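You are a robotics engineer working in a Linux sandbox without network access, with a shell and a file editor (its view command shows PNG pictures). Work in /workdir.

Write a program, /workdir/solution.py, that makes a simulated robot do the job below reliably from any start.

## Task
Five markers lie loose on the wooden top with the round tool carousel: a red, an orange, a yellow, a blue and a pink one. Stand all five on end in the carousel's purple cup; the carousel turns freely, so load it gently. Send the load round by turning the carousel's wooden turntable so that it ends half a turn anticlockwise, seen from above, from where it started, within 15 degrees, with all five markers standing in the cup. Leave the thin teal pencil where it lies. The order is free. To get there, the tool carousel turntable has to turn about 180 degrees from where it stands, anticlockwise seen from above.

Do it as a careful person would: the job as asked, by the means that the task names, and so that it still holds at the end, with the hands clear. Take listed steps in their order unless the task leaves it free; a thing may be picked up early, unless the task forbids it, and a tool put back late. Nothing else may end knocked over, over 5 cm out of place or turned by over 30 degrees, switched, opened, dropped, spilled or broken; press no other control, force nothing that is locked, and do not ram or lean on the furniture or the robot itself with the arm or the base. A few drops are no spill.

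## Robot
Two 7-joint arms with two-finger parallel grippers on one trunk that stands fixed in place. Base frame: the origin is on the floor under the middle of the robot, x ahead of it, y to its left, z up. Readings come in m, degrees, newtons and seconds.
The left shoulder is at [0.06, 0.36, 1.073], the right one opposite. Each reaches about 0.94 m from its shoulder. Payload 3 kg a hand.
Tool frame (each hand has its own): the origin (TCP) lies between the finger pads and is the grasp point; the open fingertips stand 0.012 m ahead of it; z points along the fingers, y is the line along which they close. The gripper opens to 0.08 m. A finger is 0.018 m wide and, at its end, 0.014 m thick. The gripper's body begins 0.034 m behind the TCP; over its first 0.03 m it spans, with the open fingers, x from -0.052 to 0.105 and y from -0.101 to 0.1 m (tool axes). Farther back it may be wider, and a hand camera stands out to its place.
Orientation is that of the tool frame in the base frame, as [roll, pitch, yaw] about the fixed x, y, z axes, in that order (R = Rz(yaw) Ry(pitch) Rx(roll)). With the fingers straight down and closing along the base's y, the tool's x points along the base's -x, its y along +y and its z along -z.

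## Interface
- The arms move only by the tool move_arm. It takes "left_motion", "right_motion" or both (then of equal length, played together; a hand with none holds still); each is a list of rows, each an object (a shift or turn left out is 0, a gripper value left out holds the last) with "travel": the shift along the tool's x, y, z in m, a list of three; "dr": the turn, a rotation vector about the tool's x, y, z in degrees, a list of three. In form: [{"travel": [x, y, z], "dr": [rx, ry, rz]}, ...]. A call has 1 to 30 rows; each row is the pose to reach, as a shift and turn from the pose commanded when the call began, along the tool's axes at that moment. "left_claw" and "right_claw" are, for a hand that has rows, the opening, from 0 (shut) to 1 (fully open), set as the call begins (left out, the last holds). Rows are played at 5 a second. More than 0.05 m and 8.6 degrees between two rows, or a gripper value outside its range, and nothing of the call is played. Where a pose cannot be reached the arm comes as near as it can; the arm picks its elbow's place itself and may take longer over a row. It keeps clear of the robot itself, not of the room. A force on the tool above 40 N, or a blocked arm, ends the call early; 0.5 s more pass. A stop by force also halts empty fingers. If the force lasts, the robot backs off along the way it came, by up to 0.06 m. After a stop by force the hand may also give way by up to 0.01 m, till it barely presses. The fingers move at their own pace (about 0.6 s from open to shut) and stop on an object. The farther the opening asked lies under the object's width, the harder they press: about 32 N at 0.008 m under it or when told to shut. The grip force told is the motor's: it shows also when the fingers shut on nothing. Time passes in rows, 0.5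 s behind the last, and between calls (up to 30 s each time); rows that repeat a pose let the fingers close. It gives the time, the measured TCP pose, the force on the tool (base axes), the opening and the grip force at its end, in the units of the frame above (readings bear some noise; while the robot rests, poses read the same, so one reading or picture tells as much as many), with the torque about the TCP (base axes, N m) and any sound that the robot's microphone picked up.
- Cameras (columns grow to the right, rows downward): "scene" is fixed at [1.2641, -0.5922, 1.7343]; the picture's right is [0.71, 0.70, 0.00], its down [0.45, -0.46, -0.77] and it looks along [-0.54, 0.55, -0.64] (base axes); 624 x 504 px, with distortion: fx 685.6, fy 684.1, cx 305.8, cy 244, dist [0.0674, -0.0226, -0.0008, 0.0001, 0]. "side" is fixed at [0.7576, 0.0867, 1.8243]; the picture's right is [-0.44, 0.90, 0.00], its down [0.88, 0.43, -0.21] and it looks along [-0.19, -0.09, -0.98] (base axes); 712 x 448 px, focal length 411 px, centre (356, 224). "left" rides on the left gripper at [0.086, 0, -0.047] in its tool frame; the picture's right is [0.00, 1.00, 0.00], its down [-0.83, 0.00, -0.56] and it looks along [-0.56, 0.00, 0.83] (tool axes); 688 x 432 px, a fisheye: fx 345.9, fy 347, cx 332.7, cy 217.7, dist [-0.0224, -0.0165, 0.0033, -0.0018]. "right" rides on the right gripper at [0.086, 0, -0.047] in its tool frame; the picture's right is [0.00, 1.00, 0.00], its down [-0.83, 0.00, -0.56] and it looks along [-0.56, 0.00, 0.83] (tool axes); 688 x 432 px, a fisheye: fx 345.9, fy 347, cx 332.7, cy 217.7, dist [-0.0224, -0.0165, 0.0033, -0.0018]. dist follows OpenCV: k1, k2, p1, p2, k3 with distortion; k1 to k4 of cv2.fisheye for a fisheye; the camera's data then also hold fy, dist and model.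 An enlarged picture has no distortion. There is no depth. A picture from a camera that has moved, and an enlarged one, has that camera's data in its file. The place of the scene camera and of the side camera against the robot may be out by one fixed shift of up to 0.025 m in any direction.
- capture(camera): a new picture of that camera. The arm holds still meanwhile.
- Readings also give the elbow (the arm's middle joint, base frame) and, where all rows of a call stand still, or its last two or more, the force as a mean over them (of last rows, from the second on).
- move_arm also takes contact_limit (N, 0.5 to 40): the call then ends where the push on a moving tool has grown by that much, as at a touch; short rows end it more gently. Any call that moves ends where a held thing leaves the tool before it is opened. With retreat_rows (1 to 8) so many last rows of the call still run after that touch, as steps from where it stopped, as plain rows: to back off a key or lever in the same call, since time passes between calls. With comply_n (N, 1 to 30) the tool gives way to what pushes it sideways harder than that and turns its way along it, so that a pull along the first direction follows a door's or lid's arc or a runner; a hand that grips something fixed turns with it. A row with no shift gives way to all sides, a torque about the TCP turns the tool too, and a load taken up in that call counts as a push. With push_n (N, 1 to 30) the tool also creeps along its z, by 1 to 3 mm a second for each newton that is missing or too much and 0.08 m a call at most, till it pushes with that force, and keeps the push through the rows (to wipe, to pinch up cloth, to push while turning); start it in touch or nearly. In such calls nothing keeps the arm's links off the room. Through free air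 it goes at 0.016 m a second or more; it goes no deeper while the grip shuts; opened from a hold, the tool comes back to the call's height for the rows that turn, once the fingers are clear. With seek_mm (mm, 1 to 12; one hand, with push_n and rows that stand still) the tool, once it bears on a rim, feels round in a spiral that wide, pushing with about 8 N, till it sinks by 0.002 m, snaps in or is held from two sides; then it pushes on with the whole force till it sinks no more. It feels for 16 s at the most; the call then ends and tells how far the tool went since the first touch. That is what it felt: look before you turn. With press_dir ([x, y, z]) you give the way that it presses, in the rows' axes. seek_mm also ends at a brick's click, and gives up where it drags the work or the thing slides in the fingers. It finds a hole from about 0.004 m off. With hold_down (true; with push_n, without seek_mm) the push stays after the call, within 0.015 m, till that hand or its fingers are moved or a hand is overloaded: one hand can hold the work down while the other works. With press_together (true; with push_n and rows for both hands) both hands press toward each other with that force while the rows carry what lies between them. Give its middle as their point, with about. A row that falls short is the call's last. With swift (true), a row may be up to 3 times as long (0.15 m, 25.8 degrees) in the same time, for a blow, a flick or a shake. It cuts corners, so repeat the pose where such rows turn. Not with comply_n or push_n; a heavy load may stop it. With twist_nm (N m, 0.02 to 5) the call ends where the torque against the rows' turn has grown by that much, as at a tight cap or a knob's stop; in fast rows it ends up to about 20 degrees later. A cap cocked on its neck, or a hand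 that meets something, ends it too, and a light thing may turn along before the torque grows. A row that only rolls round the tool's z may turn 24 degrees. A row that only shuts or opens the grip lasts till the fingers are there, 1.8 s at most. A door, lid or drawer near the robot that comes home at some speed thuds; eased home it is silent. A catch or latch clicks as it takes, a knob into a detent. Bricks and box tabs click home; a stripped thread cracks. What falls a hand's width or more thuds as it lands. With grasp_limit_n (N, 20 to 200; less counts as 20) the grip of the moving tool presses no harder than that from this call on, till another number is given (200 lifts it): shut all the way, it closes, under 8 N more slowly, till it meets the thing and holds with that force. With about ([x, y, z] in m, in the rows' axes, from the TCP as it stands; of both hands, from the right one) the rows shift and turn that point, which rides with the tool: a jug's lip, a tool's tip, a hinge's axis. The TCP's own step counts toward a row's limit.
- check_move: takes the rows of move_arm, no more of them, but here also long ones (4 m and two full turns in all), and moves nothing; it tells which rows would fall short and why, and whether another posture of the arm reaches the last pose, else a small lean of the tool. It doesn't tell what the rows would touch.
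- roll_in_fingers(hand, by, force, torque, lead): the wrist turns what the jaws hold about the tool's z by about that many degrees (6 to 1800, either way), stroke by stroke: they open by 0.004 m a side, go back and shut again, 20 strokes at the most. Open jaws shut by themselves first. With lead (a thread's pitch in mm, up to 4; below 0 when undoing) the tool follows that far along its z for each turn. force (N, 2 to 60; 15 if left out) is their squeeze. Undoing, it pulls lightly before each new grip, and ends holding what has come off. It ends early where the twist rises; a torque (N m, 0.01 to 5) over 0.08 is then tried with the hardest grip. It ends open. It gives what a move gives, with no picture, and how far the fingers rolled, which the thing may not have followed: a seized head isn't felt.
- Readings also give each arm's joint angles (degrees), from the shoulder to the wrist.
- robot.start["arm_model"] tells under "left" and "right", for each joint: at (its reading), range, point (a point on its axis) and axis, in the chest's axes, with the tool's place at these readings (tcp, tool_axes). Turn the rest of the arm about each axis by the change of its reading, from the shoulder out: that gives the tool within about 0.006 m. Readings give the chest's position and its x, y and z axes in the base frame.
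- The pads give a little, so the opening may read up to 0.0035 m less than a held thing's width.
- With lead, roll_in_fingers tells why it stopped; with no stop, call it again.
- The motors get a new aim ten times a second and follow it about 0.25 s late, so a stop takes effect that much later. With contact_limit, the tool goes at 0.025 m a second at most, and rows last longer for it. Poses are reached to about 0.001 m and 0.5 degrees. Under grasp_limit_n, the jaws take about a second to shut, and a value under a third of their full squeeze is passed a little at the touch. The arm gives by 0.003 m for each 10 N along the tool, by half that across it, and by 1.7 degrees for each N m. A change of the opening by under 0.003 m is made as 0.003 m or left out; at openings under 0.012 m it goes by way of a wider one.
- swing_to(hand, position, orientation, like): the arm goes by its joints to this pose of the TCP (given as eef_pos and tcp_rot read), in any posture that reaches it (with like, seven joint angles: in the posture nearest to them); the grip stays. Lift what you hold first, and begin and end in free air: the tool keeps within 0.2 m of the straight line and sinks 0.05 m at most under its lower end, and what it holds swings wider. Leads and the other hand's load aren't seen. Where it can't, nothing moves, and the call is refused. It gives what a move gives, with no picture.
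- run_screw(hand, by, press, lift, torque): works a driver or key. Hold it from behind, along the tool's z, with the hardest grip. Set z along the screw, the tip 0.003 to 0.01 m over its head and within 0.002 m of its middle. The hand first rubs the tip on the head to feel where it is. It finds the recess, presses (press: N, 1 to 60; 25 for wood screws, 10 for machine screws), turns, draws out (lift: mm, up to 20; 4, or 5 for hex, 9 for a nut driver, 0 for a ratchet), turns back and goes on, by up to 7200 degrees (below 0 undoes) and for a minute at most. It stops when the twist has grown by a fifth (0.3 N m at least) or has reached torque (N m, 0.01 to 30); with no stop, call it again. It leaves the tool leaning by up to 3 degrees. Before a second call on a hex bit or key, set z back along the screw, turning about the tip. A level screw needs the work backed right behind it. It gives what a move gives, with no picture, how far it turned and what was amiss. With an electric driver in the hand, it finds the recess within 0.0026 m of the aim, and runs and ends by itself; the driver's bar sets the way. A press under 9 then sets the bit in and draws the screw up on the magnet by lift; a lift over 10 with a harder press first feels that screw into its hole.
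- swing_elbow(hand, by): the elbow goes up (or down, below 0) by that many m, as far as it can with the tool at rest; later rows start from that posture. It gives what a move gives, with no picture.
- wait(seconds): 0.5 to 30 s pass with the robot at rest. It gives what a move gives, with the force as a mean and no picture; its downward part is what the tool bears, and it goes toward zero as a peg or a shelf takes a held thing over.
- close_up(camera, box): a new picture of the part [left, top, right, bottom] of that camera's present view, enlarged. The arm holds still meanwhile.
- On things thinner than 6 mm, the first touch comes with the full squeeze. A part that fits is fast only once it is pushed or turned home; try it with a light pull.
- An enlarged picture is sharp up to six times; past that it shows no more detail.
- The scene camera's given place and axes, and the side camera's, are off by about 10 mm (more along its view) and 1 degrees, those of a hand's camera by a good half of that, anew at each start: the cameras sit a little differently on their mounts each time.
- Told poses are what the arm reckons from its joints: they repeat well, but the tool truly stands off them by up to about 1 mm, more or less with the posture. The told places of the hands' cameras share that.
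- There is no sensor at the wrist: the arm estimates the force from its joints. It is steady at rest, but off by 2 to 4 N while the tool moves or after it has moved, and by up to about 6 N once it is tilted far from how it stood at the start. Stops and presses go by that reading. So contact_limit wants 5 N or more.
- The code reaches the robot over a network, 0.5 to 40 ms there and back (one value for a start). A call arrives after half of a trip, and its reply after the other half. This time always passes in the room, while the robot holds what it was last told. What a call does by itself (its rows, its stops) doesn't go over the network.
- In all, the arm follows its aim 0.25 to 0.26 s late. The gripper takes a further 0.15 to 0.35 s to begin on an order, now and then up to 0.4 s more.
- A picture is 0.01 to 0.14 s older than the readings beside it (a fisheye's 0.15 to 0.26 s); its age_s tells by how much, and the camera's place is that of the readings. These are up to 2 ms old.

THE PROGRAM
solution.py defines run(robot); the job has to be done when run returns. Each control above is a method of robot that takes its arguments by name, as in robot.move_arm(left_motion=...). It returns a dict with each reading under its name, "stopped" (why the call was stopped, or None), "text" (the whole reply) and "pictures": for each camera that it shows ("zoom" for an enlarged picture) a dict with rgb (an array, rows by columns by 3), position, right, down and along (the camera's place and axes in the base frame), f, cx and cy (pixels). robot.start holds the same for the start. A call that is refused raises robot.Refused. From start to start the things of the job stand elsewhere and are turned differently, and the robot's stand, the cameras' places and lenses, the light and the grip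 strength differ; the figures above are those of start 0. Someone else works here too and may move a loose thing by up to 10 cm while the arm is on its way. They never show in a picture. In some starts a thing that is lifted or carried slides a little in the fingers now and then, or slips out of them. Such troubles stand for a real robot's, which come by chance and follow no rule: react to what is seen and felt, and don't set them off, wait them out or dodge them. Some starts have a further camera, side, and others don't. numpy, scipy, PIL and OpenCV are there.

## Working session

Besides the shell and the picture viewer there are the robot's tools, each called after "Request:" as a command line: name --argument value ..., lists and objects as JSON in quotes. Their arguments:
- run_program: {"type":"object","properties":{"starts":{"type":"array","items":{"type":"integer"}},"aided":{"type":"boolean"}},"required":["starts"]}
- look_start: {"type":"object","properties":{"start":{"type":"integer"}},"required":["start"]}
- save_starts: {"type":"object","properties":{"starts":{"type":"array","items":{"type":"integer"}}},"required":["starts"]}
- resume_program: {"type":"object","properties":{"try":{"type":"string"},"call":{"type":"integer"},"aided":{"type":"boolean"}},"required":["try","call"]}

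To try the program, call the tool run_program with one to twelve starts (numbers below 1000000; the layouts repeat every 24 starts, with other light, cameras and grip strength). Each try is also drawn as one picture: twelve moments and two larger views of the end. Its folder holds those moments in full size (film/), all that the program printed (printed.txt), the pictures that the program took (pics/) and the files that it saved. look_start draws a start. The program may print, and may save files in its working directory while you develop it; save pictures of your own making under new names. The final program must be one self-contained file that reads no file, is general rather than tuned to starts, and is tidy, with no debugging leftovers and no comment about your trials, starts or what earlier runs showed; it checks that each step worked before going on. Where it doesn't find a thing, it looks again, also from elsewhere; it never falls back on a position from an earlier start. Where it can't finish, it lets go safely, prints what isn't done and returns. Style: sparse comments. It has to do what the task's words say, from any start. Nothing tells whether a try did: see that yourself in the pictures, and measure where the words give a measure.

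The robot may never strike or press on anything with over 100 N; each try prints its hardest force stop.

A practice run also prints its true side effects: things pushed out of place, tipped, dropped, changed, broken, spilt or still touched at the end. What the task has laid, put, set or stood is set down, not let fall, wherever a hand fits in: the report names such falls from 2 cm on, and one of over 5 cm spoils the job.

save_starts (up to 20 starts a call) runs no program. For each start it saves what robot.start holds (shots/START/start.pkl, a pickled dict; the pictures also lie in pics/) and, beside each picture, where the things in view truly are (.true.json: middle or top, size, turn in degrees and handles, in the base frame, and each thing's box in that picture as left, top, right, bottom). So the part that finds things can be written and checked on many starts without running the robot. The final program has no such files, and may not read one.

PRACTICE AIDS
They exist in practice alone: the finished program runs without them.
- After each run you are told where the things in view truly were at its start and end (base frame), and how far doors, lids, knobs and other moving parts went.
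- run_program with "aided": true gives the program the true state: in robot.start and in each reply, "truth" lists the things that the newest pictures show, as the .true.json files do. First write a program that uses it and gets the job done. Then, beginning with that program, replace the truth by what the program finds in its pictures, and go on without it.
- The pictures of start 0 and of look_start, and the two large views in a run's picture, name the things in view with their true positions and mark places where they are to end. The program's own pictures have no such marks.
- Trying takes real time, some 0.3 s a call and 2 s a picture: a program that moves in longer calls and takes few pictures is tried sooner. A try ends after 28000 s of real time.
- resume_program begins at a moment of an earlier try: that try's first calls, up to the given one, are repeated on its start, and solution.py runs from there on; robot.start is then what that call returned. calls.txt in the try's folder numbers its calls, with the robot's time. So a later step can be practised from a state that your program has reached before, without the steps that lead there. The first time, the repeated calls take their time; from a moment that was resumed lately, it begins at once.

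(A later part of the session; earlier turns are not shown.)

```bash
cd /workdir; mkdir -p dev; cat > dev/mont.py <<'E'
import cv2,numpy as np,sys,os
def mont(files,cols,out,scale=1.0,labels=None):
    ims=[]
    for i,f in enumerate(files):
        im=cv2.imread(f) if isinstance(f,str) else f
        if im is None: im=np.zeros((100,100,3),np.uint8)
        im=cv2.resize(im,None,fx=scale,fy=scale,interpolation=cv2.INTER_AREA if scale<1 else cv2.INTER_CUBIC)
        if labels: cv2.putText(im,str(labels[i]),(5,20),0,0.6,(0,255,255),2)
        ims.append(im)
    h=max(i.shape[0] for i in ims);w=max(i.shape[1] for i in ims)
    rows=(len(ims)+cols-1)//cols
    M=np.zeros((h*rows,w*cols,3),np.uint8)
    for i,im in enumerate(ims):
        M[i//cols*h:i//cols*h+im.shape[0],i%cols*w:i%cols*w+im.shape[1]]=im
    cv2.imwrite(out,M)
E
cd dev; python3 -c "
from mont import *
for k in range(2):
  r=range(k*12,k*12+12)
  mont([f'../shots/{i}/pics/000_scene.png' for i in r],4,f'm{k}.png',0.8,list(r))
"
cd ..; python3 -c "
import json,pickle,glob,numpy as np
for i in range(40):
    s=pickle.load(open(f'shots/{i}/start.pkl','rb'))
    th={}
    for f in glob.glob(f'shots/{i}/pics/*.true.json'):
        for t in json.load(open(f))['things']:
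            th[(t['name'],tuple(t.get('centre',t.get('top'))))]=t
    print(i,list(s['pictures']),'L',s['left_eef_pos'],s['left_tcp_rot'],'R',s['right_eef_pos'],s['right_tcp_rot'],s['chest position'])
    if i<26:
      for k,t in th.items():
        if t['name']=='marker': print('   m',t['centre'],t['yaw'],t['size'],end='')
      print()
      for k,t in th.items():
        if t['name']!='marker' : print('  ',t['name'][:20],k[1],t.get('handles',''),t.get('size','') if 'cup' in t['name'] else '',end='')
      print()
"
```

```text
0 ['scene', 'right', 'left', 'side'] L [0.5327, 0.2971, 1.1263] [180.0, 0.0, 179.9] R [0.6186, -0.1838, 1.1774] [-180.0, 0.0, -180.0] [-0.0001, -0.0, 1.0729]
   m [0.669, -0.154, 0.856] -167.0 [0.138, 0.013, 0.011]   m [0.787, -0.054, 0.856] -13.0 [0.138, 0.013, 0.011]   m [0.789, 0.022, 0.856] -23.0 [0.138, 0.013, 0.011]   m [0.741, 0.108, 0.856] -179.0 [0.138, 0.013, 0.011]   m [0.872, 0.172, 0.856] -23.0 [0.138, 0.013, 0.011]
   empty carousel cup (0.544, -0.06, 0.88)  [0.046, 0.046]   tool carousel turnta (0.545, 0.009, 0.892) [[0.619, 0.083, 0.91]]    eyelet press lever (0.809, 0.314, 1.143) [[0.816, 0.314, 1.2]]    eyelet press ram (0.77, 0.35, 0.968)     leather tag (0.66, 0.475, 0.851)     leather tag (0.725, 0.475, 0.851)     leather tag (0.79, 0.476, 0.851)  
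1 ['scene', 'right', 'left', 'side'] L [0.6307, 0.284, 1.1859] [-179.9, 0.0, 179.9] R [0.6587, -0.1895, 1.0941] [179.9, 0.0, 179.9] [0.0002, -0.0, 1.0729]
   m [0.705, -0.13, 0.856] 180.0 [0.138, 0.013, 0.011]   m [0.726, -0.08, 0.856] 163.0 [0.138, 0.013, 0.011]   m [0.697, 0.022, 0.856] -23.0 [0.138, 0.013, 0.011]   m [0.705, 0.08, 0.856] 180.0 [0.138, 0.013, 0.011]   m [0.787, 0.147, 0.856] -155.0 [0.138, 0.013, 0.011]
   empty carousel cup (0.495, -0.06, 0.88)  [0.046, 0.046]   tool carousel turnta (0.496, 0.009, 0.892) [[0.57, 0.083, 0.91]]    eyelet press lever (0.759, 0.314, 1.143) [[0.766, 0.314, 1.2]]    eyelet press ram (0.72, 0.35, 0.968)     leather tag (0.61, 0.475, 0.851)     leather tag (0.675, 0.475, 0.851)     leather tag (0.74, 0.476, 0.851)     colored pencil (0.895, 0.05, 0.853)     reds drawer (0.505, -0.04, 0.738) [[0.505, -0.202, 0.741]] 
2 ['scene', 'right', 'left', 'side'] L [0.5297, 0.2622, 1.1764] [180.0, 0.0, 180.0] R [0.5909, -0.2707, 1.1389] [180.0, 0.0, 180.0] [-0.0001, 0.0, 1.073]
   m [0.837, -0.132, 0.856] 167.0 [0.138, 0.013, 0.011]   m [0.803, -0.033, 0.856] 167.0 [0.138, 0.013, 0.011]   m [0.812, 0.01, 0.856] 180.0 [0.138, 0.013, 0.011]   m [0.81, 0.106, 0.856] -102.0 [0.138, 0.013, 0.011]   m [0.921, 0.163, 0.856] -22.0 [0.138, 0.013, 0.011]
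   empty carousel cup (0.602, -0.06, 0.88)  [0.046, 0.046]   tool carousel turnta (0.603, 0.009, 0.892) [[0.677, 0.083, 0.91]]    eyelet press lever (0.759, 0.314, 1.143) [[0.766, 0.314, 1.2]]    eyelet press ram (0.72, 0.35, 0.968)     leather tag (0.61, 0.475, 0.851)     leather tag (0.675, 0.475, 0.851)     leather tag (0.74, 0.476, 0.851)  
3 ['scene', 'right', 'left', 'side'] L [0.468, 0.2131, 1.1458] [179.9, 0.0, 179.9] R [0.5561, -0.258, 1.1846] [-180.0, 0.0, -180.0] [-0.0001, -0.0, 1.073]
   m [0.831, -0.187, 0.856] -171.0 [0.138, 0.013, 0.011]   m [0.899, -0.113, 0.856] -155.0 [0.138, 0.013, 0.011]   m [0.895, -0.034, 0.856] 9.0 [0.138, 0.013, 0.011]   m [0.871, 0.04, 0.856] -174.0 [0.138, 0.013, 0.011]   m [0.786, 0.11, 0.856] -18.0 [0.138, 0.013, 0.011]
   empty carousel cup (0.597, -0.11, 0.88)  [0.046, 0.046]   tool carousel turnta (0.598, -0.041, 0.892) [[0.672, 0.033, 0.91]]    eyelet press lever (0.759, 0.264, 1.143) [[0.766, 0.264, 1.2]]    eyelet press ram (0.72, 0.3, 0.968)     leather tag (0.61, 0.425, 0.851)     leather tag (0.675, 0.425, 0.851)  
4 ['scene', 'right', 'left', 'side'] L [0.5457, 0.2588, 1.1035] [179.9, -0.1, 179.9] R [0.6461, -0.2174, 1.1554] [180.0, 0.0, 179.9] [-0.0001, 0.0, 1.0729]
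   m [0.816, -0.146, 0.856] 7.0 [0.138, 0.013, 0.011]   m [0.792, -0.086, 0.856] -4.0 [0.138, 0.013, 0.011]   m [0.743, -0.04, 0.856] 180.0 [0.138, 0.013, 0.011]   m [0.78, 0.02, 0.856] 30.0 [0.138, 0.013, 0.011]   m [0.846, 0.115, 0.856] -23.0 [0.138, 0.013, 0.011]
   empty carousel cup (0.533, -0.11, 0.88)  [0.046, 0.046]   tool carousel turnta (0.534, -0.041, 0.892) [[0.608, 0.033, 0.91]]    eyelet press lever (0.759, 0.264, 1.143) [[0.766, 0.264, 1.2]]    eyelet press ram (0.72, 0.3, 0.968)     leather tag (0.61, 0.425, 0.851)     leather tag (0.675, 0.425, 0.851)     leather tag (0.74, 0.426, 0.851)  
5 ['scene', 'right', 'left', 'side'] L [0.6132, 0.2887, 1.1846] [180.0, 0.0, 180.0] R [0.5875, -0.1767, 1.1771] [180.0, 0.1, -180.0] [-0.0, 0.0, 1.0731]
   m [0.753, -0.171, 0.856] -38.0 [0.138, 0.013, 0.011]   m [0.783, -0.075, 0.856] -13.0 [0.138, 0.013, 0.011]   m [0.729, -0.032, 0.856] 0.0 [0.138, 0.013, 0.011]   m [0.71, 0.06, 0.856] 180.0 [0.138, 0.013, 0.011]   m [0.787, 0.122, 0.856] 161.0 [0.138, 0.013, 0.011]
   empty carousel cup (0.5, -0.08, 0.88)  [0.046, 0.046]   tool carousel turnta (0.501, -0.011, 0.892) [[0.575, 0.063, 0.91]]    eyelet press lever (0.809, 0.264, 1.143) [[0.816, 0.264, 1.2]]    eyelet press ram (0.77, 0.3, 0.968)     leather tag (0.66, 0.425, 0.851)     leather tag (0.725, 0.425, 0.851)     leather tag (0.79, 0.426, 0.851)     reds drawer (0.555, -0.09, 0.738) [[0.555, -0.252, 0.741]] 
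6 ['scene', 'right', 'left', 'side'] L [0.4839, 0.1834, 1.1077] [180.0, 0.0, 179.8] R [0.5249, -0.2132, 1.1116] [180.0, 0.0, 180.0] [-0.0001, 0.0, 1.073]
   m [0.63, -0.12, 0.856] 7.0 [0.138, 0.013, 0.011]   m [0.701, -0.06, 0.856] 180.0 [0.138, 0.013, 0.011]   m [0.735, 0.0, 0.856] -170.0 [0.138, 0.013, 0.011]   m [0.701, 0.08, 0.856] 180.0 [0.138, 0.013, 0.011]   m [0.715, 0.139, 0.856] 159.0 [0.138, 0.013, 0.011]
   empty carousel cup (0.491, -0.06, 0.88)  [0.046, 0.046]   tool carousel turnta (0.492, 0.009, 0.892) [[0.566, 0.083, 0.91]]    eyelet press lever (0.759, 0.314, 1.143) [[0.766, 0.314, 1.2]]    eyelet press ram (0.72, 0.35, 0.968)     leather tag (0.61, 0.475, 0.851)     reds drawer (0.505, -0.04, 0.738) [[0.505, -0.202, 0.741]]    leather tag (0.675, 0.475, 0.851)  
7 ['scene', 'right', 'left', 'side'] L [0.501, 0.1948, 1.1435] [-180.0, 0.0, 179.9] R [0.6175, -0.2379, 1.144] [-180.0, 0.0, 179.9] [0.0, 0.0002, 1.073]
   m [0.727, -0.119, 0.856] 10.0 [0.138, 0.013, 0.011]   m [0.729, -0.073, 0.856] -176.0 [0.138, 0.013, 0.011]   m [0.751, 0.01, 0.856] 180.0 [0.138, 0.013, 0.011]   m [0.809, 0.095, 0.856] -178.0 [0.138, 0.013, 0.011]   m [0.751, 0.15, 0.856] 180.0 [0.138, 0.013, 0.011]
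   empty carousel cup (0.541, -0.06, 0.88)  [0.046, 0.046]   tool carousel turnta (0.542, 0.009, 0.892) [[0.616, 0.083, 0.91]]    eyelet press lever (0.759, 0.314, 1.143) [[0.766, 0.314, 1.2]]    eyelet press ram (0.72, 0.35, 0.968)     leather tag (0.61, 0.475, 0.851)     leather tag (0.675, 0.475, 0.851)  
8 ['scene', 'right', 'left', 'side'] L [0.6324, 0.2003, 1.0947] [180.0, 0.0, 179.9] R [0.5025, -0.2874, 1.1059] [180.0, 0.0, 179.9] [-0.0001, 0.0001, 1.0728]
   m [0.551, -0.202, 0.856] 21.0 [0.138, 0.013, 0.011]   m [0.662, -0.141, 0.856] 75.0 [0.138, 0.013, 0.011]   m [0.616, -0.04, 0.856] 180.0 [0.138, 0.013, 0.011]   m [0.616, 0.03, 0.856] 180.0 [0.138, 0.013, 0.011]   m [0.616, 0.1, 0.856] 180.0 [0.138, 0.013, 0.011]
   empty carousel cup (0.406, -0.11, 0.88)  [0.046, 0.046]   tool carousel turnta (0.407, -0.041, 0.892) [[0.481, 0.033, 0.91]]    eyelet press lever (0.759, 0.264, 1.143) [[0.766, 0.264, 1.2]]    eyelet press ram (0.72, 0.3, 0.968)     leather tag (0.61, 0.425, 0.851)     leather tag (0.675, 0.425, 0.851)     leather tag (0.74, 0.426, 0.851)     colored pencil (0.806, 0.0, 0.853)     reds drawer (0.505, -0.09, 0.738) [[0.505, -0.252, 0.741]]    teaspoon (1.03, 0.21, 0.857) [[1.049, 0.21, 0.857]] 
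9 ['scene', 'right', 'left', 'side'] L [0.5393, 0.2763, 1.1404] [-179.8, 0.0, -179.9] R [0.6106, -0.3, 1.1348] [180.0, 0.1, 179.8] [-0.0002, -0.0, 1.0729]
   m [0.629, -0.145, 0.856] -178.0 [0.138, 0.013, 0.011]   m [0.596, -0.11, 0.856] 180.0 [0.138, 0.013, 0.011]   m [0.576, -0.059, 0.856] -13.0 [0.138, 0.013, 0.011]   m [0.596, 0.03, 0.856] 180.0 [0.138, 0.013, 0.011]   m [0.68, 0.109, 0.856] 136.0 [0.138, 0.013, 0.011]
   empty carousel cup (0.386, -0.11, 0.88)  [0.046, 0.046]   tool carousel turnta (0.387, -0.041, 0.892) [[0.461, 0.033, 0.91]]    eyelet press lever (0.759, 0.264, 1.143) [[0.766, 0.264, 1.2]]    eyelet press ram (0.72, 0.3, 0.968)     leather tag (0.61, 0.425, 0.851)     leather tag (0.675, 0.425, 0.851)     leather tag (0.74, 0.426, 0.851)     colored pencil (0.786, 0.0, 0.853)  
10 ['scene', 'right', 'left', 'side'] L [0.6023, 0.2205, 1.1999] [-179.9, 0.0, 180.0] R [0.4885, -0.3151, 1.1135] [-180.0, 0.1, 180.0] [-0.0001, 0.0, 1.073]
   m [0.505, -0.24, 0.856] -154.0 [0.138, 0.013, 0.011]   m [0.602, -0.204, 0.856] -82.0 [0.138, 0.013, 0.011]   m [0.558, -0.106, 0.856] 6.0 [0.138, 0.013, 0.011]   m [0.505, 0.007, 0.856] 63.0 [0.138, 0.013, 0.011]   m [0.635, 0.052, 0.856] -160.0 [0.138, 0.013, 0.011]
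   empty carousel cup (0.358, -0.16, 0.88)  [0.046, 0.046]   tool carousel turnta (0.359, -0.091, 0.892) [[0.433, -0.017, 0.91]]    eyelet press lever (0.758, 0.214, 1.143) [[0.766, 0.214, 1.2]]    eyelet press ram (0.72, 0.25, 0.968)     leather tag (0.61, 0.375, 0.851)     leather tag (0.675, 0.375, 0.851)     leather tag (0.74, 0.376, 0.851)     reds drawer (0.505, -0.14, 0.738) [[0.505, -0.302, 0.741]] 
11 ['scene', 'right', 'left', 'side'] L [0.5043, 0.165, 1.1519] [-180.0, 0.0, -180.0] R [0.5578, -0.2523, 1.1205] [179.9, 0.0, 180.0] [-0.0, 0.0001, 1.073]
   m [0.602, 0.101, 0.856] 170.0 [0.138, 0.013, 0.011]   m [0.647, 0.001, 0.856] 15.0 [0.138, 0.013, 0.011]   m [0.68, -0.064, 0.856] -173.0 [0.138, 0.013, 0.011]   m [0.575, -0.147, 0.856] 171.0 [0.138, 0.013, 0.011]   m [0.719, -0.209, 0.856] 40.0 [0.138, 0.013, 0.011]
   empty carousel cup (0.901, 0.01, 0.88)  [0.046, 0.046]   tool carousel turnta (0.9, -0.059, 0.892) [[0.826, -0.133, 0.91]]    eyelet press lever (0.742, -0.364, 1.143) [[0.734, -0.364, 1.2]]    teaspoon (0.47, -0.31, 0.857) [[0.451, -0.31, 0.857]]    eyelet press ram (0.78, -0.4, 0.968)     colored pencil (0.501, -0.1, 0.853)     stir stick (0.47, -0.4, 0.852)     paint cup (0.44, -0.51, 0.89)  [0.072, 0.07, 0.08]   leather tag (0.76, -0.526, 0.851)     mixing cup (0.44, -0.61, 0.89)  [0.072, 0.07, 0.08]
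12 ['scene', 'right', 'left', 'side'] L [0.6363, 0.1913, 1.1503] [180.0, 0.0, 179.9] R [0.505, -0.2517, 1.1576] [-180.0, 0.0, 179.9] [-0.0001, -0.0001, 1.073]
   m [0.598, -0.169, 0.856] -93.0 [0.138, 0.013, 0.011]   m [0.731, -0.153, 0.856] 7.0 [0.138, 0.013, 0.011]   m [0.806, -0.064, 0.856] -9.0 [0.138, 0.013, 0.011]   m [0.674, 0.033, 0.856] 34.0 [0.138, 0.013, 0.011]   m [0.69, 0.1, 0.856] 180.0 [0.138, 0.013, 0.011]
   empty carousel cup (0.48, -0.11, 0.88)  [0.046, 0.046]   tool carousel turnta (0.481, -0.041, 0.892) [[0.555, 0.033, 0.91]]    eyelet press lever (0.759, 0.264, 1.143) [[0.766, 0.264, 1.2]]    eyelet press ram (0.72, 0.3, 0.968)     leather tag (0.61, 0.425, 0.851)     leather tag (0.675, 0.425, 0.851)     leather tag (0.74, 0.426, 0.851)     colored pencil (0.88, 0.0, 0.853)     reds drawer (0.505, -0.09, 0.738) [[0.505, -0.252, 0.741]] 
13 ['scene', 'right', 'left', 'side'] L [0.6034, 0.2913, 1.1239] [-180.0, 0.0, 179.9] R [0.5075, -0.2059, 1.1041] [180.0, 0.0, 180.0] [-0.0001, -0.0, 1.0731]
   m [0.634, -0.19, 0.856] -20.0 [0.138, 0.013, 0.011]   m [0.699, -0.113, 0.856] -12.0 [0.138, 0.013, 0.011]   m [0.7, -0.017, 0.856] -16.0 [0.138, 0.013, 0.011]   m [0.731, 0.054, 0.856] 177.0 [0.138, 0.013, 0.011]   m [0.732, 0.1, 0.856] 180.0 [0.138, 0.013, 0.011]
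   empty carousel cup (0.522, -0.11, 0.88)  [0.046, 0.046]   tool carousel turnta (0.523, -0.041, 0.892) [[0.597, 0.033, 0.91]]    eyelet press lever (0.759, 0.264, 1.143) [[0.766, 0.264, 1.2]]    eyelet press ram (0.72, 0.3, 0.968)     leather tag (0.61, 0.425, 0.851)     leather tag (0.675, 0.425, 0.851)     leather tag (0.74, 0.426, 0.851)     reds drawer (0.505, -0.09, 0.738) [[0.505, -0.252, 0.741]] 
14 ['scene', 'right', 'left', 'side'] L [0.5499, 0.2443, 1.1803] [180.0, 0.0, 179.9] R [0.4819, -0.1848, 1.1127] [180.0, 0.0, -180.0] [-0.0, -0.0, 1.0728]
   m [0.63, -0.195, 0.856] 176.0 [0.138, 0.013, 0.011]   m [0.817, -0.165, 0.856] -5.0 [0.138, 0.013, 0.011]   m [0.768, -0.063, 0.856] -170.0 [0.138, 0.013, 0.011]   m [0.704, 0.023, 0.856] -139.0 [0.138, 0.013, 0.011]   m [0.817, 0.126, 0.856] 173.0 [0.138, 0.013, 0.011]
   empty carousel cup (0.515, -0.11, 0.88)  [0.046, 0.046]   tool carousel turnta (0.516, -0.041, 0.892) [[0.59, 0.033, 0.91]]    eyelet press lever (0.759, 0.264, 1.143) [[0.766, 0.264, 1.2]]    eyelet press ram (0.72, 0.3, 0.968)     leather tag (0.61, 0.425, 0.851)     reds drawer (0.505, -0.09, 0.738) [[0.505, -0.252, 0.741]]    leather tag (0.675, 0.425, 0.851)     leather tag (0.74, 0.426, 0.851)  
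15 ['scene', 'right', 'left', 'side'] L [0.5055, 0.1101, 1.1357] [-180.0, 0.1, 180.0] R [0.58, -0.3577, 1.1149] [-179.9, -0.1, 179.9] [-0.0, 0.0001, 1.073]
   m [0.678, -0.239, 0.856] 174.0 [0.138, 0.013, 0.011]   m [0.753, -0.191, 0.856] 12.0 [0.138, 0.013, 0.011]   m [0.66, -0.096, 0.856] 20.0 [0.138, 0.013, 0.011]   m [0.72, -0.006, 0.856] 157.0 [0.138, 0.013, 0.011]   m [0.659, 0.074, 0.856] -9.0 [0.138, 0.013, 0.011]
   empty carousel cup (0.485, -0.16, 0.88)  [0.046, 0.046]   tool carousel turnta (0.486, -0.091, 0.892) [[0.56, -0.017, 0.91]]    eyelet press lever (0.759, 0.214, 1.143) [[0.766, 0.214, 1.2]]    eyelet press ram (0.72, 0.25, 0.968)     leather tag (0.61, 0.375, 0.851)     leather tag (0.675, 0.375, 0.851)     reds drawer (0.505, -0.14, 0.738) [[0.505, -0.302, 0.741]] 
16 ['scene', 'right', 'left', 'side'] L [0.5563, 0.1555, 1.1404] [-180.0, 0.0, -180.0] R [0.4666, -0.2492, 1.1973] [180.0, 0.0, 179.9] [-0.0, 0.0001, 1.073]
   m [0.731, -0.248, 0.856] 180.0 [0.138, 0.013, 0.011]   m [0.76, -0.16, 0.856] 180.0 [0.138, 0.013, 0.011]   m [0.837, -0.114, 0.856] -162.0 [0.138, 0.013, 0.011]   m [0.76, -0.02, 0.856] 180.0 [0.138, 0.013, 0.011]   m [0.745, 0.066, 0.856] -166.0 [0.138, 0.013, 0.011]
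   empty carousel cup (0.55, -0.16, 0.88)  [0.046, 0.046]   tool carousel turnta (0.551, -0.091, 0.892) [[0.625, -0.017, 0.91]]    eyelet press lever (0.809, 0.214, 1.143) [[0.816, 0.214, 1.2]]    eyelet press ram (0.77, 0.25, 0.968)     leather tag (0.66, 0.375, 0.851)     leather tag (0.725, 0.375, 0.851)     leather tag (0.79, 0.376, 0.851)  
17 ['scene', 'right', 'left', 'side'] L [0.5769, 0.2957, 1.1846] [-180.0, 0.0, 179.9] R [0.6473, -0.1814, 1.1011] [-180.0, 0.0, -180.0] [0.0001, -0.0001, 1.0732]
   m [0.673, -0.14, 0.856] -15.0 [0.138, 0.013, 0.011]   m [0.711, -0.06, 0.856] 180.0 [0.138, 0.013, 0.011]   m [0.767, -0.001, 0.856] -9.0 [0.138, 0.013, 0.011]   m [0.726, 0.082, 0.856] -7.0 [0.138, 0.013, 0.011]   m [0.719, 0.132, 0.856] 8.0 [0.138, 0.013, 0.011]
   empty carousel cup (0.501, -0.06, 0.88)  [0.046, 0.046]   tool carousel turnta (0.502, 0.009, 0.892) [[0.576, 0.083, 0.91]]    eyelet press lever (0.759, 0.314, 1.143) [[0.766, 0.314, 1.2]]    eyelet press ram (0.72, 0.35, 0.968)     leather tag (0.61, 0.475, 0.851)     leather tag (0.675, 0.475, 0.851)     leather tag (0.74, 0.476, 0.851)     reds drawer (0.505, -0.04, 0.738) [[0.505, -0.202, 0.741]]    colored pencil (0.901, 0.05, 0.853)  
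18 ['scene', 'right', 'left', 'side'] L [0.6706, 0.1884, 1.1103] [180.0, 0.0, 180.0] R [0.558, -0.2051, 1.1958] [-180.0, 0.0, 179.9] [0.0, -0.0001, 1.0731]
   m [0.745, -0.199, 0.856] 177.0 [0.138, 0.013, 0.011]   m [0.787, -0.143, 0.856] 24.0 [0.138, 0.013, 0.011]   m [0.692, -0.04, 0.856] 180.0 [0.138, 0.013, 0.011]   m [0.692, 0.03, 0.856] 180.0 [0.138, 0.013, 0.011]   m [0.761, 0.083, 0.856] -7.0 [0.138, 0.013, 0.011]
   empty carousel cup (0.482, -0.11, 0.88)  [0.046, 0.046]   tool carousel turnta (0.483, -0.041, 0.892) [[0.557, 0.033, 0.91]]    eyelet press lever (0.759, 0.264, 1.143) [[0.766, 0.264, 1.2]]    eyelet press ram (0.72, 0.3, 0.968)     leather tag (0.675, 0.425, 0.851)     leather tag (0.61, 0.425, 0.851)     leather tag (0.74, 0.426, 0.851)     colored pencil (0.882, 0.0, 0.853)     teaspoon (1.03, 0.21, 0.857) [[1.049, 0.21, 0.857]] 
19 ['scene', 'right', 'left', 'side'] L [0.6043, 0.2497, 1.1305] [180.0, 0.0, 180.0] R [0.5915, -0.3183, 1.1184] [180.0, 0.0, 179.9] [0.0, -0.0, 1.073]
   m [0.774, -0.23, 0.856] 180.0 [0.138, 0.013, 0.011]   m [0.86, -0.171, 0.856] 172.0 [0.138, 0.013, 0.011]   m [0.775, -0.102, 0.856] 179.0 [0.138, 0.013, 0.011]   m [0.774, -0.047, 0.856] -172.0 [0.138, 0.013, 0.011]   m [0.649, 0.062, 0.856] 10.0 [0.138, 0.013, 0.011]
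   empty carousel cup (0.564, -0.16, 0.88)  [0.046, 0.046]   tool carousel turnta (0.565, -0.091, 0.892) [[0.639, -0.017, 0.91]]    eyelet press lever (0.759, 0.214, 1.143) [[0.766, 0.214, 1.2]]    eyelet press ram (0.72, 0.25, 0.968)     leather tag (0.61, 0.375, 0.851)     leather tag (0.675, 0.375, 0.851)     leather tag (0.74, 0.376, 0.851)     reds drawer (0.505, -0.14, 0.738) [[0.505, -0.302, 0.741]]    powdered card (0.635, 0.6, 0.85)  
20 ['scene', 'right', 'left', 'side'] L [0.5753, 0.3362, 1.101] [180.0, -0.1, 180.0] R [0.5614, -0.1604, 1.1682] [179.9, 0.0, 179.9] [0.0, -0.0001, 1.0731]
   m [0.659, -0.15, 0.856] -167.0 [0.138, 0.013, 0.011]   m [0.666, -0.072, 0.856] 166.0 [0.138, 0.013, 0.011]   m [0.805, 0.019, 0.856] 3.0 [0.138, 0.013, 0.011]   m [0.736, 0.095, 0.856] 8.0 [0.138, 0.013, 0.011]   m [0.748, 0.135, 0.856] -2.0 [0.138, 0.013, 0.011]
   empty carousel cup (0.48, -0.06, 0.88)  [0.046, 0.046]   tool carousel turnta (0.481, 0.009, 0.892) [[0.555, 0.083, 0.91]]    eyelet press lever (0.759, 0.314, 1.143) [[0.766, 0.314, 1.2]]    eyelet press ram (0.72, 0.35, 0.968)     leather tag (0.61, 0.475, 0.851)     leather tag (0.675, 0.475, 0.851)     leather tag (0.74, 0.476, 0.851)     powdered card (0.635, 0.7, 0.85)     reds drawer (0.505, -0.04, 0.738) [[0.505, -0.202, 0.741]] 
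21 ['scene', 'right', 'left', 'side'] L [0.517, 0.1471, 1.1063] [-180.0, 0.0, 180.0] R [0.4665, -0.2214, 1.1132] [-180.0, 0.0, 180.0] [-0.0001, 0.0001, 1.073]
   m [0.68, -0.197, 0.856] -20.0 [0.138, 0.013, 0.011]   m [0.684, -0.117, 0.856] -3.0 [0.138, 0.013, 0.011]   m [0.689, -0.065, 0.856] 160.0 [0.138, 0.013, 0.011]   m [0.667, 0.013, 0.856] -4.0 [0.138, 0.013, 0.011]   m [0.644, 0.091, 0.856] 144.0 [0.138, 0.013, 0.011]
   empty carousel cup (0.45, -0.148, 0.88)  [0.046, 0.046]   tool carousel turnta (0.451, -0.079, 0.892) [[0.525, -0.005, 0.91]]    eyelet press lever (0.758, 0.264, 1.143) [[0.766, 0.264, 1.2]]    eyelet press ram (0.72, 0.3, 0.968)     leather tag (0.61, 0.425, 0.851)     reds drawer (0.505, -0.09, 0.738) [[0.505, -0.252, 0.741]]    leather tag (0.675, 0.425, 0.851)     leather tag (0.74, 0.426, 0.851)  
22 ['scene', 'right', 'left', 'side'] L [0.5556, 0.2016, 1.132] [180.0, 0.0, -180.0] R [0.5411, -0.2719, 1.1342] [179.9, 0.0, -180.0] [0.0001, 0.0001, 1.073]
   m [0.521, 0.081, 0.856] -132.0 [0.138, 0.013, 0.011]   m [0.688, 0.011, 0.856] -5.0 [0.138, 0.013, 0.011]   m [0.622, -0.093, 0.856] -12.0 [0.138, 0.013, 0.011]   m [0.613, -0.155, 0.856] -12.0 [0.138, 0.013, 0.011]   m [0.732, -0.185, 0.856] 75.0 [0.138, 0.013, 0.011]
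   empty carousel cup (0.865, 0.01, 0.88)  [0.046, 0.046]   tool carousel turnta (0.864, -0.059, 0.892) [[0.79, -0.133, 0.91]]    eyelet press lever (0.742, -0.364, 1.143) [[0.734, -0.364, 1.2]]    teaspoon (0.47, -0.31, 0.857) [[0.451, -0.31, 0.857]]    stir stick (0.47, -0.4, 0.852)     eyelet press ram (0.78, -0.4, 0.968)     colored pencil (0.465, -0.1, 0.853)     paint cup (0.44, -0.51, 0.89)  [0.072, 0.07, 0.08]   mixing cup (0.44, -0.61, 0.89)  [0.072, 0.07, 0.08]   leather tag (0.76, -0.526, 0.851)     tracing drawer (0.545, -0.01, 0.738) [[0.545, 0.152, 0.741]] 
23 ['scene', 'right', 'left', 'side'] L [0.5044, 0.1643, 1.1125] [179.9, 0.0, -180.0] R [0.5817, -0.3141, 1.1729] [180.0, 0.0, -180.0] [0.0001, -0.0, 1.073]
   m [0.654, -0.162, 0.856] -173.0 [0.138, 0.013, 0.011]   m [0.508, -0.132, 0.856] 74.0 [0.138, 0.013, 0.011]   m [0.614, -0.068, 0.856] -167.0 [0.138, 0.013, 0.011]   m [0.61, 0.047, 0.856] -22.0 [0.138, 0.013, 0.011]   m [0.576, 0.1, 0.856] -180.0 [0.138, 0.013, 0.011]
   empty carousel cup (0.366, -0.11, 0.88)  [0.046, 0.046]   tool carousel turnta (0.367, -0.041, 0.892) [[0.441, 0.033, 0.91]]    eyelet press lever (0.758, 0.264, 1.143) [[0.766, 0.264, 1.2]]    eyelet press ram (0.72, 0.3, 0.968)     leather tag (0.61, 0.425, 0.851)     colored pencil (0.766, 0.0, 0.853)     leather tag (0.675, 0.425, 0.851)     leather tag (0.74, 0.426, 0.851)  
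24 ['scene', 'right', 'left', 'side'] L [0.4764, 0.2018, 1.1055] [179.9, 0.0, 180.0] R [0.5389, -0.1735, 1.1665] [180.0, 0.0, 180.0] [-0.0001, 0.0001, 1.0731]
   m [0.669, -0.154, 0.856] -167.0 [0.138, 0.013, 0.011]   m [0.787, -0.054, 0.856] -13.0 [0.138, 0.013, 0.011]   m [0.789, 0.022, 0.856] -23.0 [0.138, 0.013, 0.011]   m [0.741, 0.108, 0.856] -179.0 [0.138, 0.013, 0.011]   m [0.872, 0.172, 0.856] -23.0 [0.138, 0.013, 0.011]
   tool carousel turnta (0.545, 0.009, 0.892) [[0.619, 0.083, 0.91]]    eyelet press lever (0.809, 0.314, 1.143) [[0.816, 0.314, 1.2]]    eyelet press ram (0.77, 0.35, 0.968)     leather tag (0.66, 0.475, 0.851)     reds drawer (0.555, -0.04, 0.738) [[0.555, -0.202, 0.741]]    leather tag (0.725, 0.475, 0.851)  
25 ['scene', 'right', 'left', 'side'] L [0.509, 0.1966, 1.1308] [-179.9, 0.0, -179.9] R [0.4943, -0.1487, 1.1355] [-180.0, -0.1, -179.9] [-0.0001, 0.0, 1.073]
   m [0.705, -0.13, 0.856] -180.0 [0.138, 0.013, 0.011]   m [0.726, -0.08, 0.856] 163.0 [0.138, 0.013, 0.011]   m [0.697, 0.022, 0.856] -23.0 [0.138, 0.013, 0.011]   m [0.705, 0.08, 0.856] -180.0 [0.138, 0.013, 0.011]   m [0.787, 0.147, 0.856] -155.0 [0.138, 0.013, 0.011]
   empty carousel cup (0.495, -0.06, 0.88)  [0.046, 0.046]   tool carousel turnta (0.496, 0.009, 0.892) [[0.57, 0.083, 0.91]]    eyelet press lever (0.758, 0.314, 1.143) [[0.766, 0.314, 1.2]]    eyelet press ram (0.72, 0.35, 0.968)     leather tag (0.61, 0.475, 0.851)     reds drawer (0.505, -0.04, 0.738) [[0.505, -0.202, 0.741]]    leather tag (0.675, 0.475, 0.851)  
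26 ['scene', 'right', 'left', 'side'] L [0.5561, 0.2849, 1.1292] [180.0, 0.0, 180.0] R [0.601, -0.2097, 1.1772] [-180.0, -0.1, 179.9] [-0.0001, -0.0002, 1.0729]
27 ['scene', 'right', 'left', 'side'] L [0.6476, 0.2263, 1.144] [-180.0, 0.1, 179.9] R [0.5135, -0.2364, 1.1199] [-180.0, 0.1, -180.0] [-0.0001, -0.0001, 1.0729]
28 ['scene', 'right', 'left', 'side'] L [0.4821, 0.2381, 1.1348] [-179.8, 0.0, 179.9] R [0.493, -0.2479, 1.1049] [-180.0, 0.0, 179.9] [0.0001, 0.0, 1.073]
29 ['scene', 'right', 'left', 'side'] L [0.4979, 0.1833, 1.1103] [-180.0, 0.0, 179.9] R [0.6497, -0.2055, 1.1933] [180.0, 0.0, -179.9] [0.0, -0.0001, 1.073]
30 ['scene', 'right', 'left', 'side'] L [0.5334, 0.2337, 1.1732] [180.0, -0.1, 179.9] R [0.5431, -0.2575, 1.1073] [180.0, 0.1, 179.7] [-0.0, 0.0001, 1.0731]
31 ['scene', 'right', 'left', 'side'] L [0.6132, 0.2325, 1.1132] [-180.0, 0.1, -180.0] R [0.6196, -0.2655, 1.1746] [-180.0, 0.0, 179.9] [-0.0001, -0.0001, 1.0729]
32 ['scene', 'right', 'left', 'side'] L [0.646, 0.2095, 1.1649] [-180.0, 0.0, 179.9] R [0.5353, -0.2215, 1.1797] [-180.0, 0.0, -179.9] [0.0002, 0.0, 1.0729]
33 ['scene', 'right', 'left', 'side'] L [0.5456, 0.1691, 1.1548] [180.0, 0.0, 180.0] R [0.5492, -0.2174, 1.0982] [180.0, 0.0, 179.9] [-0.0, 0.0001, 1.073]
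34 ['scene', 'right', 'left', 'side'] L [0.4942, 0.1375, 1.1385] [179.9, 0.0, 179.8] R [0.621, -0.3059, 1.1471] [-180.0, 0.0, 180.0] [0.0, -0.0001, 1.0729]
35 ['scene', 'right', 'left', 'side'] L [0.6277, 0.1571, 1.1179] [-180.0, 0.0, 180.0] R [0.5371, -0.3801, 1.186] [-179.9, 0.1, 180.0] [0.0001, -0.0003, 1.0728]
36 ['scene', 'right', 'left', 'side'] L [0.6012, 0.1843, 1.1256] [180.0, 0.0, -180.0] R [0.6526, -0.2488, 1.1176] [-180.0, 0.0, 180.0] [-0.0002, 0.0002, 1.0731]
37 ['scene', 'right', 'left', 'side'] L [0.5176, 0.2329, 1.1916] [180.0, 0.0, 180.0] R [0.5188, -0.2858, 1.1532] [-180.0, 0.0, 180.0] [-0.0, 0.0001, 1.0731]
38 ['scene', 'right', 'left', 'side'] L [0.5368, 0.2362, 1.1001] [-180.0, 0.1, 179.9] R [0.5704, -0.2504, 1.1225] [180.0, 0.0, -180.0] [0.0, -0.0, 1.073]
39 ['scene', 'right', 'left', 'side'] L [0.6593, 0.1329, 1.1932] [-180.0, 0.0, 180.0] R [0.4767, -0.2204, 1.1167] [-180.0, 0.0, -179.9] [-0.0002, 0.0001, 1.073]
```

View /workdir/dev/m0.png

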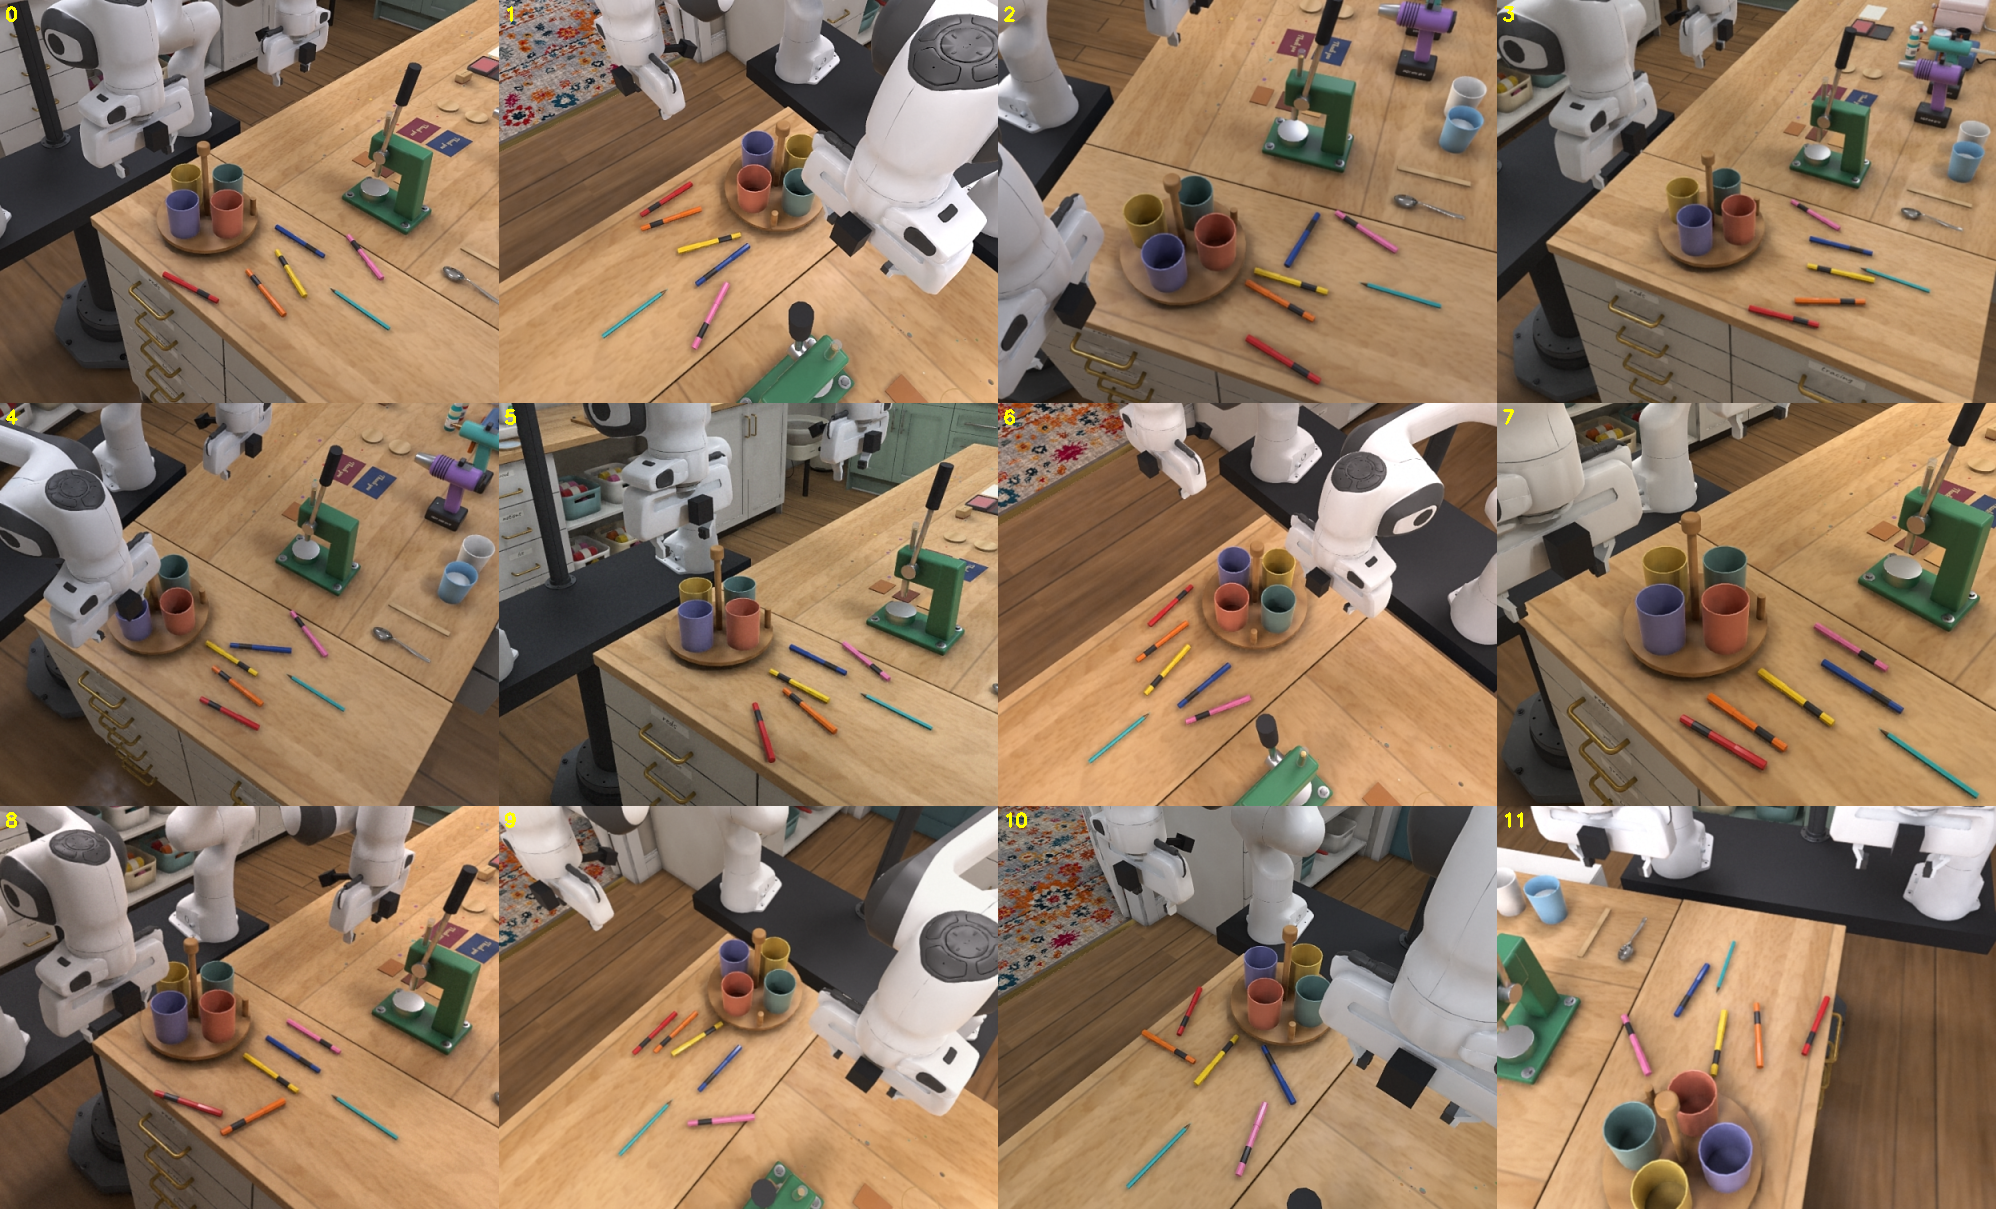

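View /workdir/dev/m1.png

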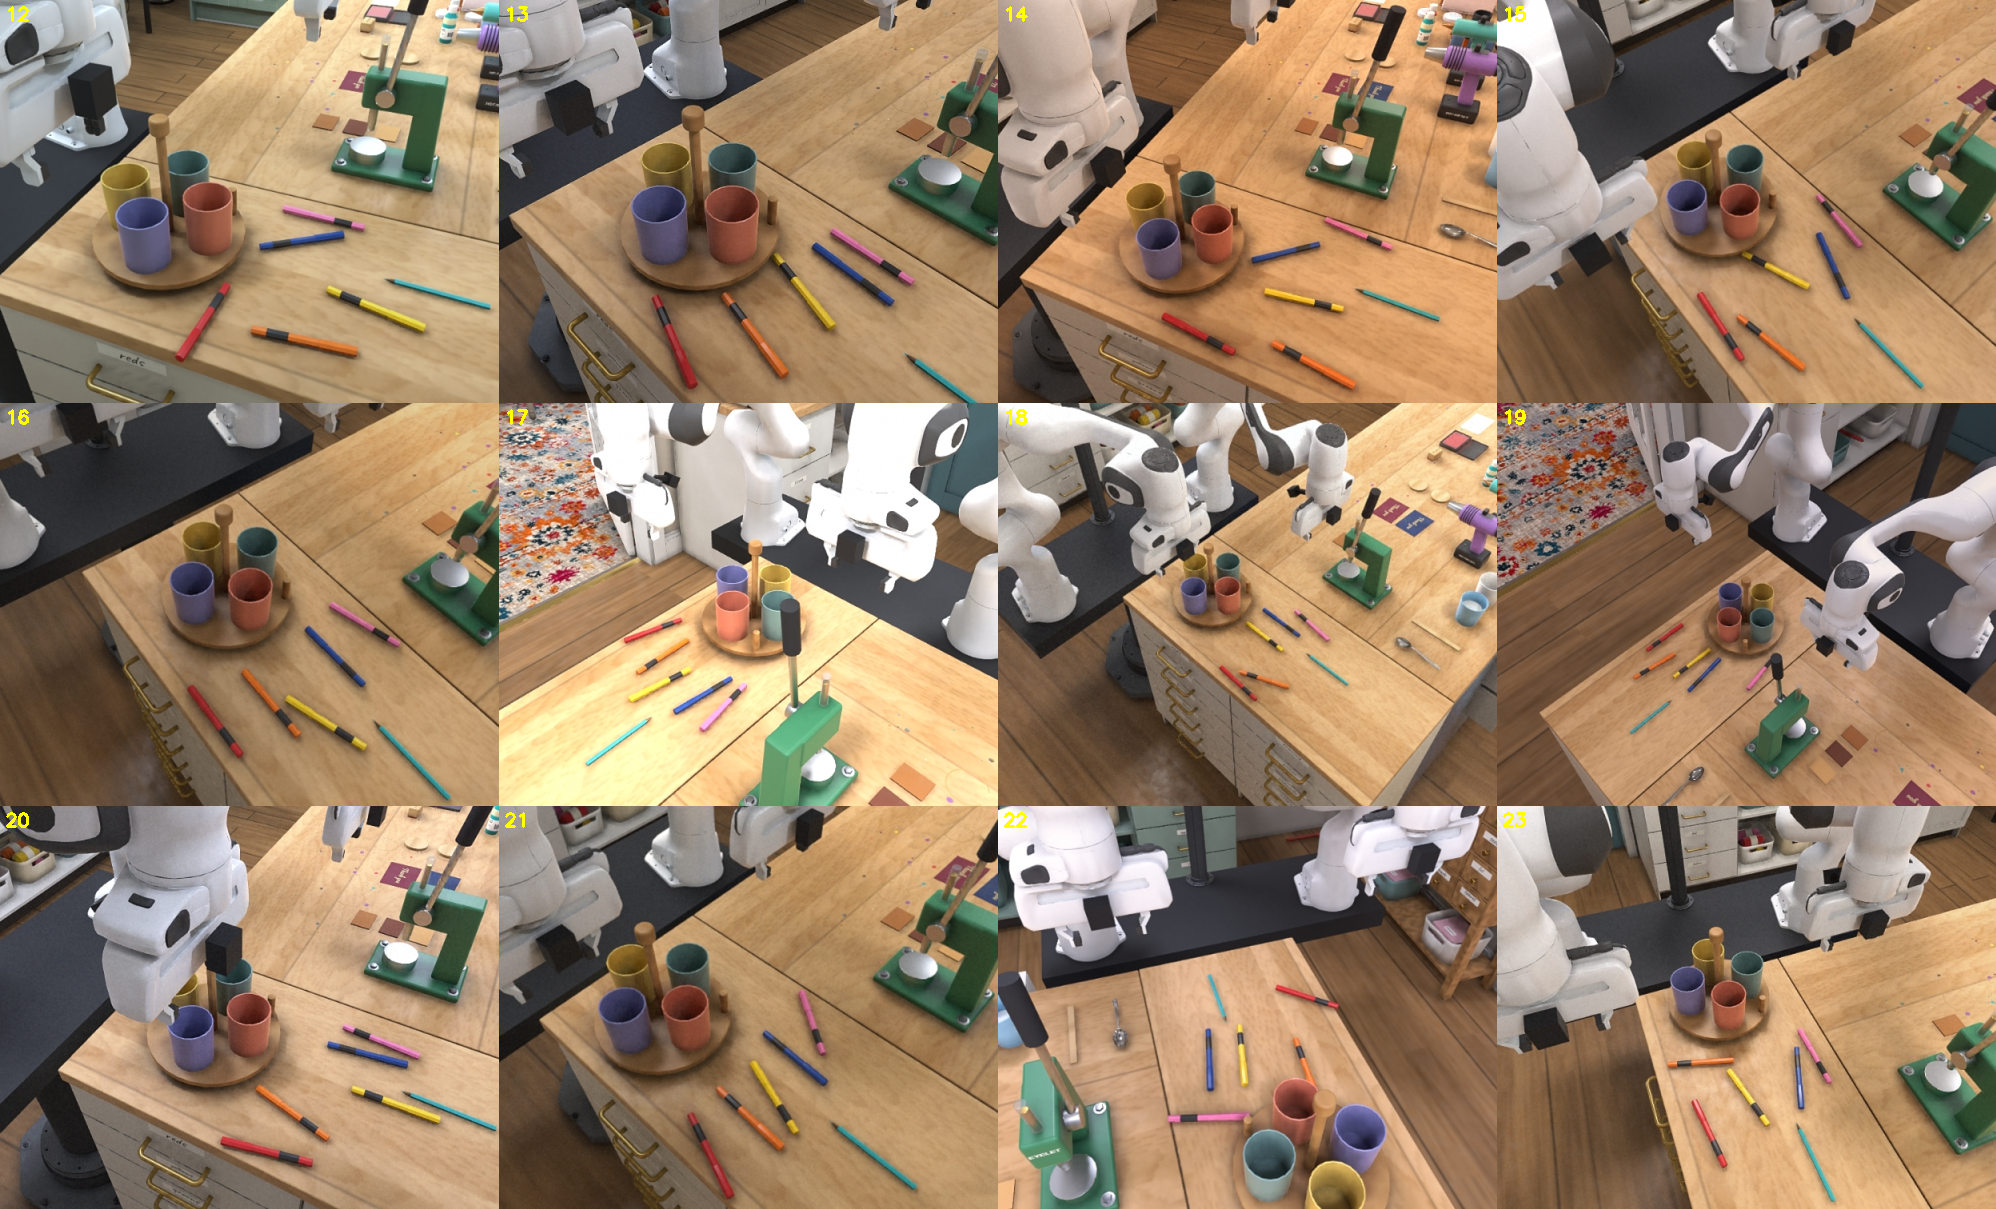

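```bash
cd /workdir; cat > solution.py <<'E'
import time, pickle
import numpy as np
from scipy.spatial.transform import Rotation as Rot

def rpy(R): return Rot.from_matrix(R).as_euler('xyz', degrees=True).tolist()
def tool(z, x):
    z=np.array(z,float); z/=np.linalg.norm(z); x=np.array(x,float); x-=z*(x@z); x/=np.linalg.norm(x)
    return np.c_[x,np.cross(z,x),z]
def run(robot):
    print([a for a in dir(robot) if not a.startswith('_')])
    def T(name,**k):
        t=time.time()
        try: r=getattr(robot,name)(**k)
        except robot.Refused as e:
            print(name,'refused',e); return None
        print('---',name,round(time.time()-t,2),list(r.get('pictures',{})), r.get('t'), r.get('stopped'))
        return r
    r=T('close_up',camera='scene',box=[180,160,340,330]); print(r['text']); print({k:v for k,v in r['pictures']['zoom'].items() if k!='rgb'}, r['pictures']['zoom']['rgb'].shape)
    r=T('close_up',camera='scene',box=[80,80,240,240])
    r=T('move_arm',right_motion=[{'travel':[0,0,-0.04]}],left_motion=[{'travel':[0,0,-0.04]}]); print(r['text']); print(r.keys())
    r=T('check_move',right_motion=[{'travel':[-0.2,0,0]},{'travel':[-0.5,0,0.2]}]); print(r['text']); print(r.keys())
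    r=T('swing_to',hand='left',position=[0.45,0.45,1.25],orientation=[180,0,180]); print(r['text'])
    for p,z,x in [([0.55,-0.03,1.15],[0,0,-1],[-1,0,0]),([0.55,-0.2,1.1],[0,0.2,-1],[0,-1,0]),([0.62,-0.02,1.2],[-0.4,0,-1],[-1,0,0]),([0.72,-0.05,1.0],[0,0,-1],[1,0,0]),([0.75,-0.054,0.92],[0,0,-1],[0,-1,0])]:
        if p[2]<1.05 and p[2]>0.95:
            T('swing_to',hand='right',position=[p[0],p[1],1.2],orientation=rpy(tool(z,x)))
        r=T('swing_to',hand='right',position=p,orientation=rpy(tool(z,x)))
        if r: print(r['right_eef_pos'],r['right_tcp_rot'],r['right_joint angles'],r['right_force'])
        r=T('capture',camera='right')
    r=T('close_up',camera='right',box=[200,100,500,400]); print({k:v for k,v in r['pictures']['zoom'].items() if k!='rgb'}, r['pictures']['zoom']['rgb'].shape)
    r=T('capture',camera='scene')
E
```

```text
(no output)
```

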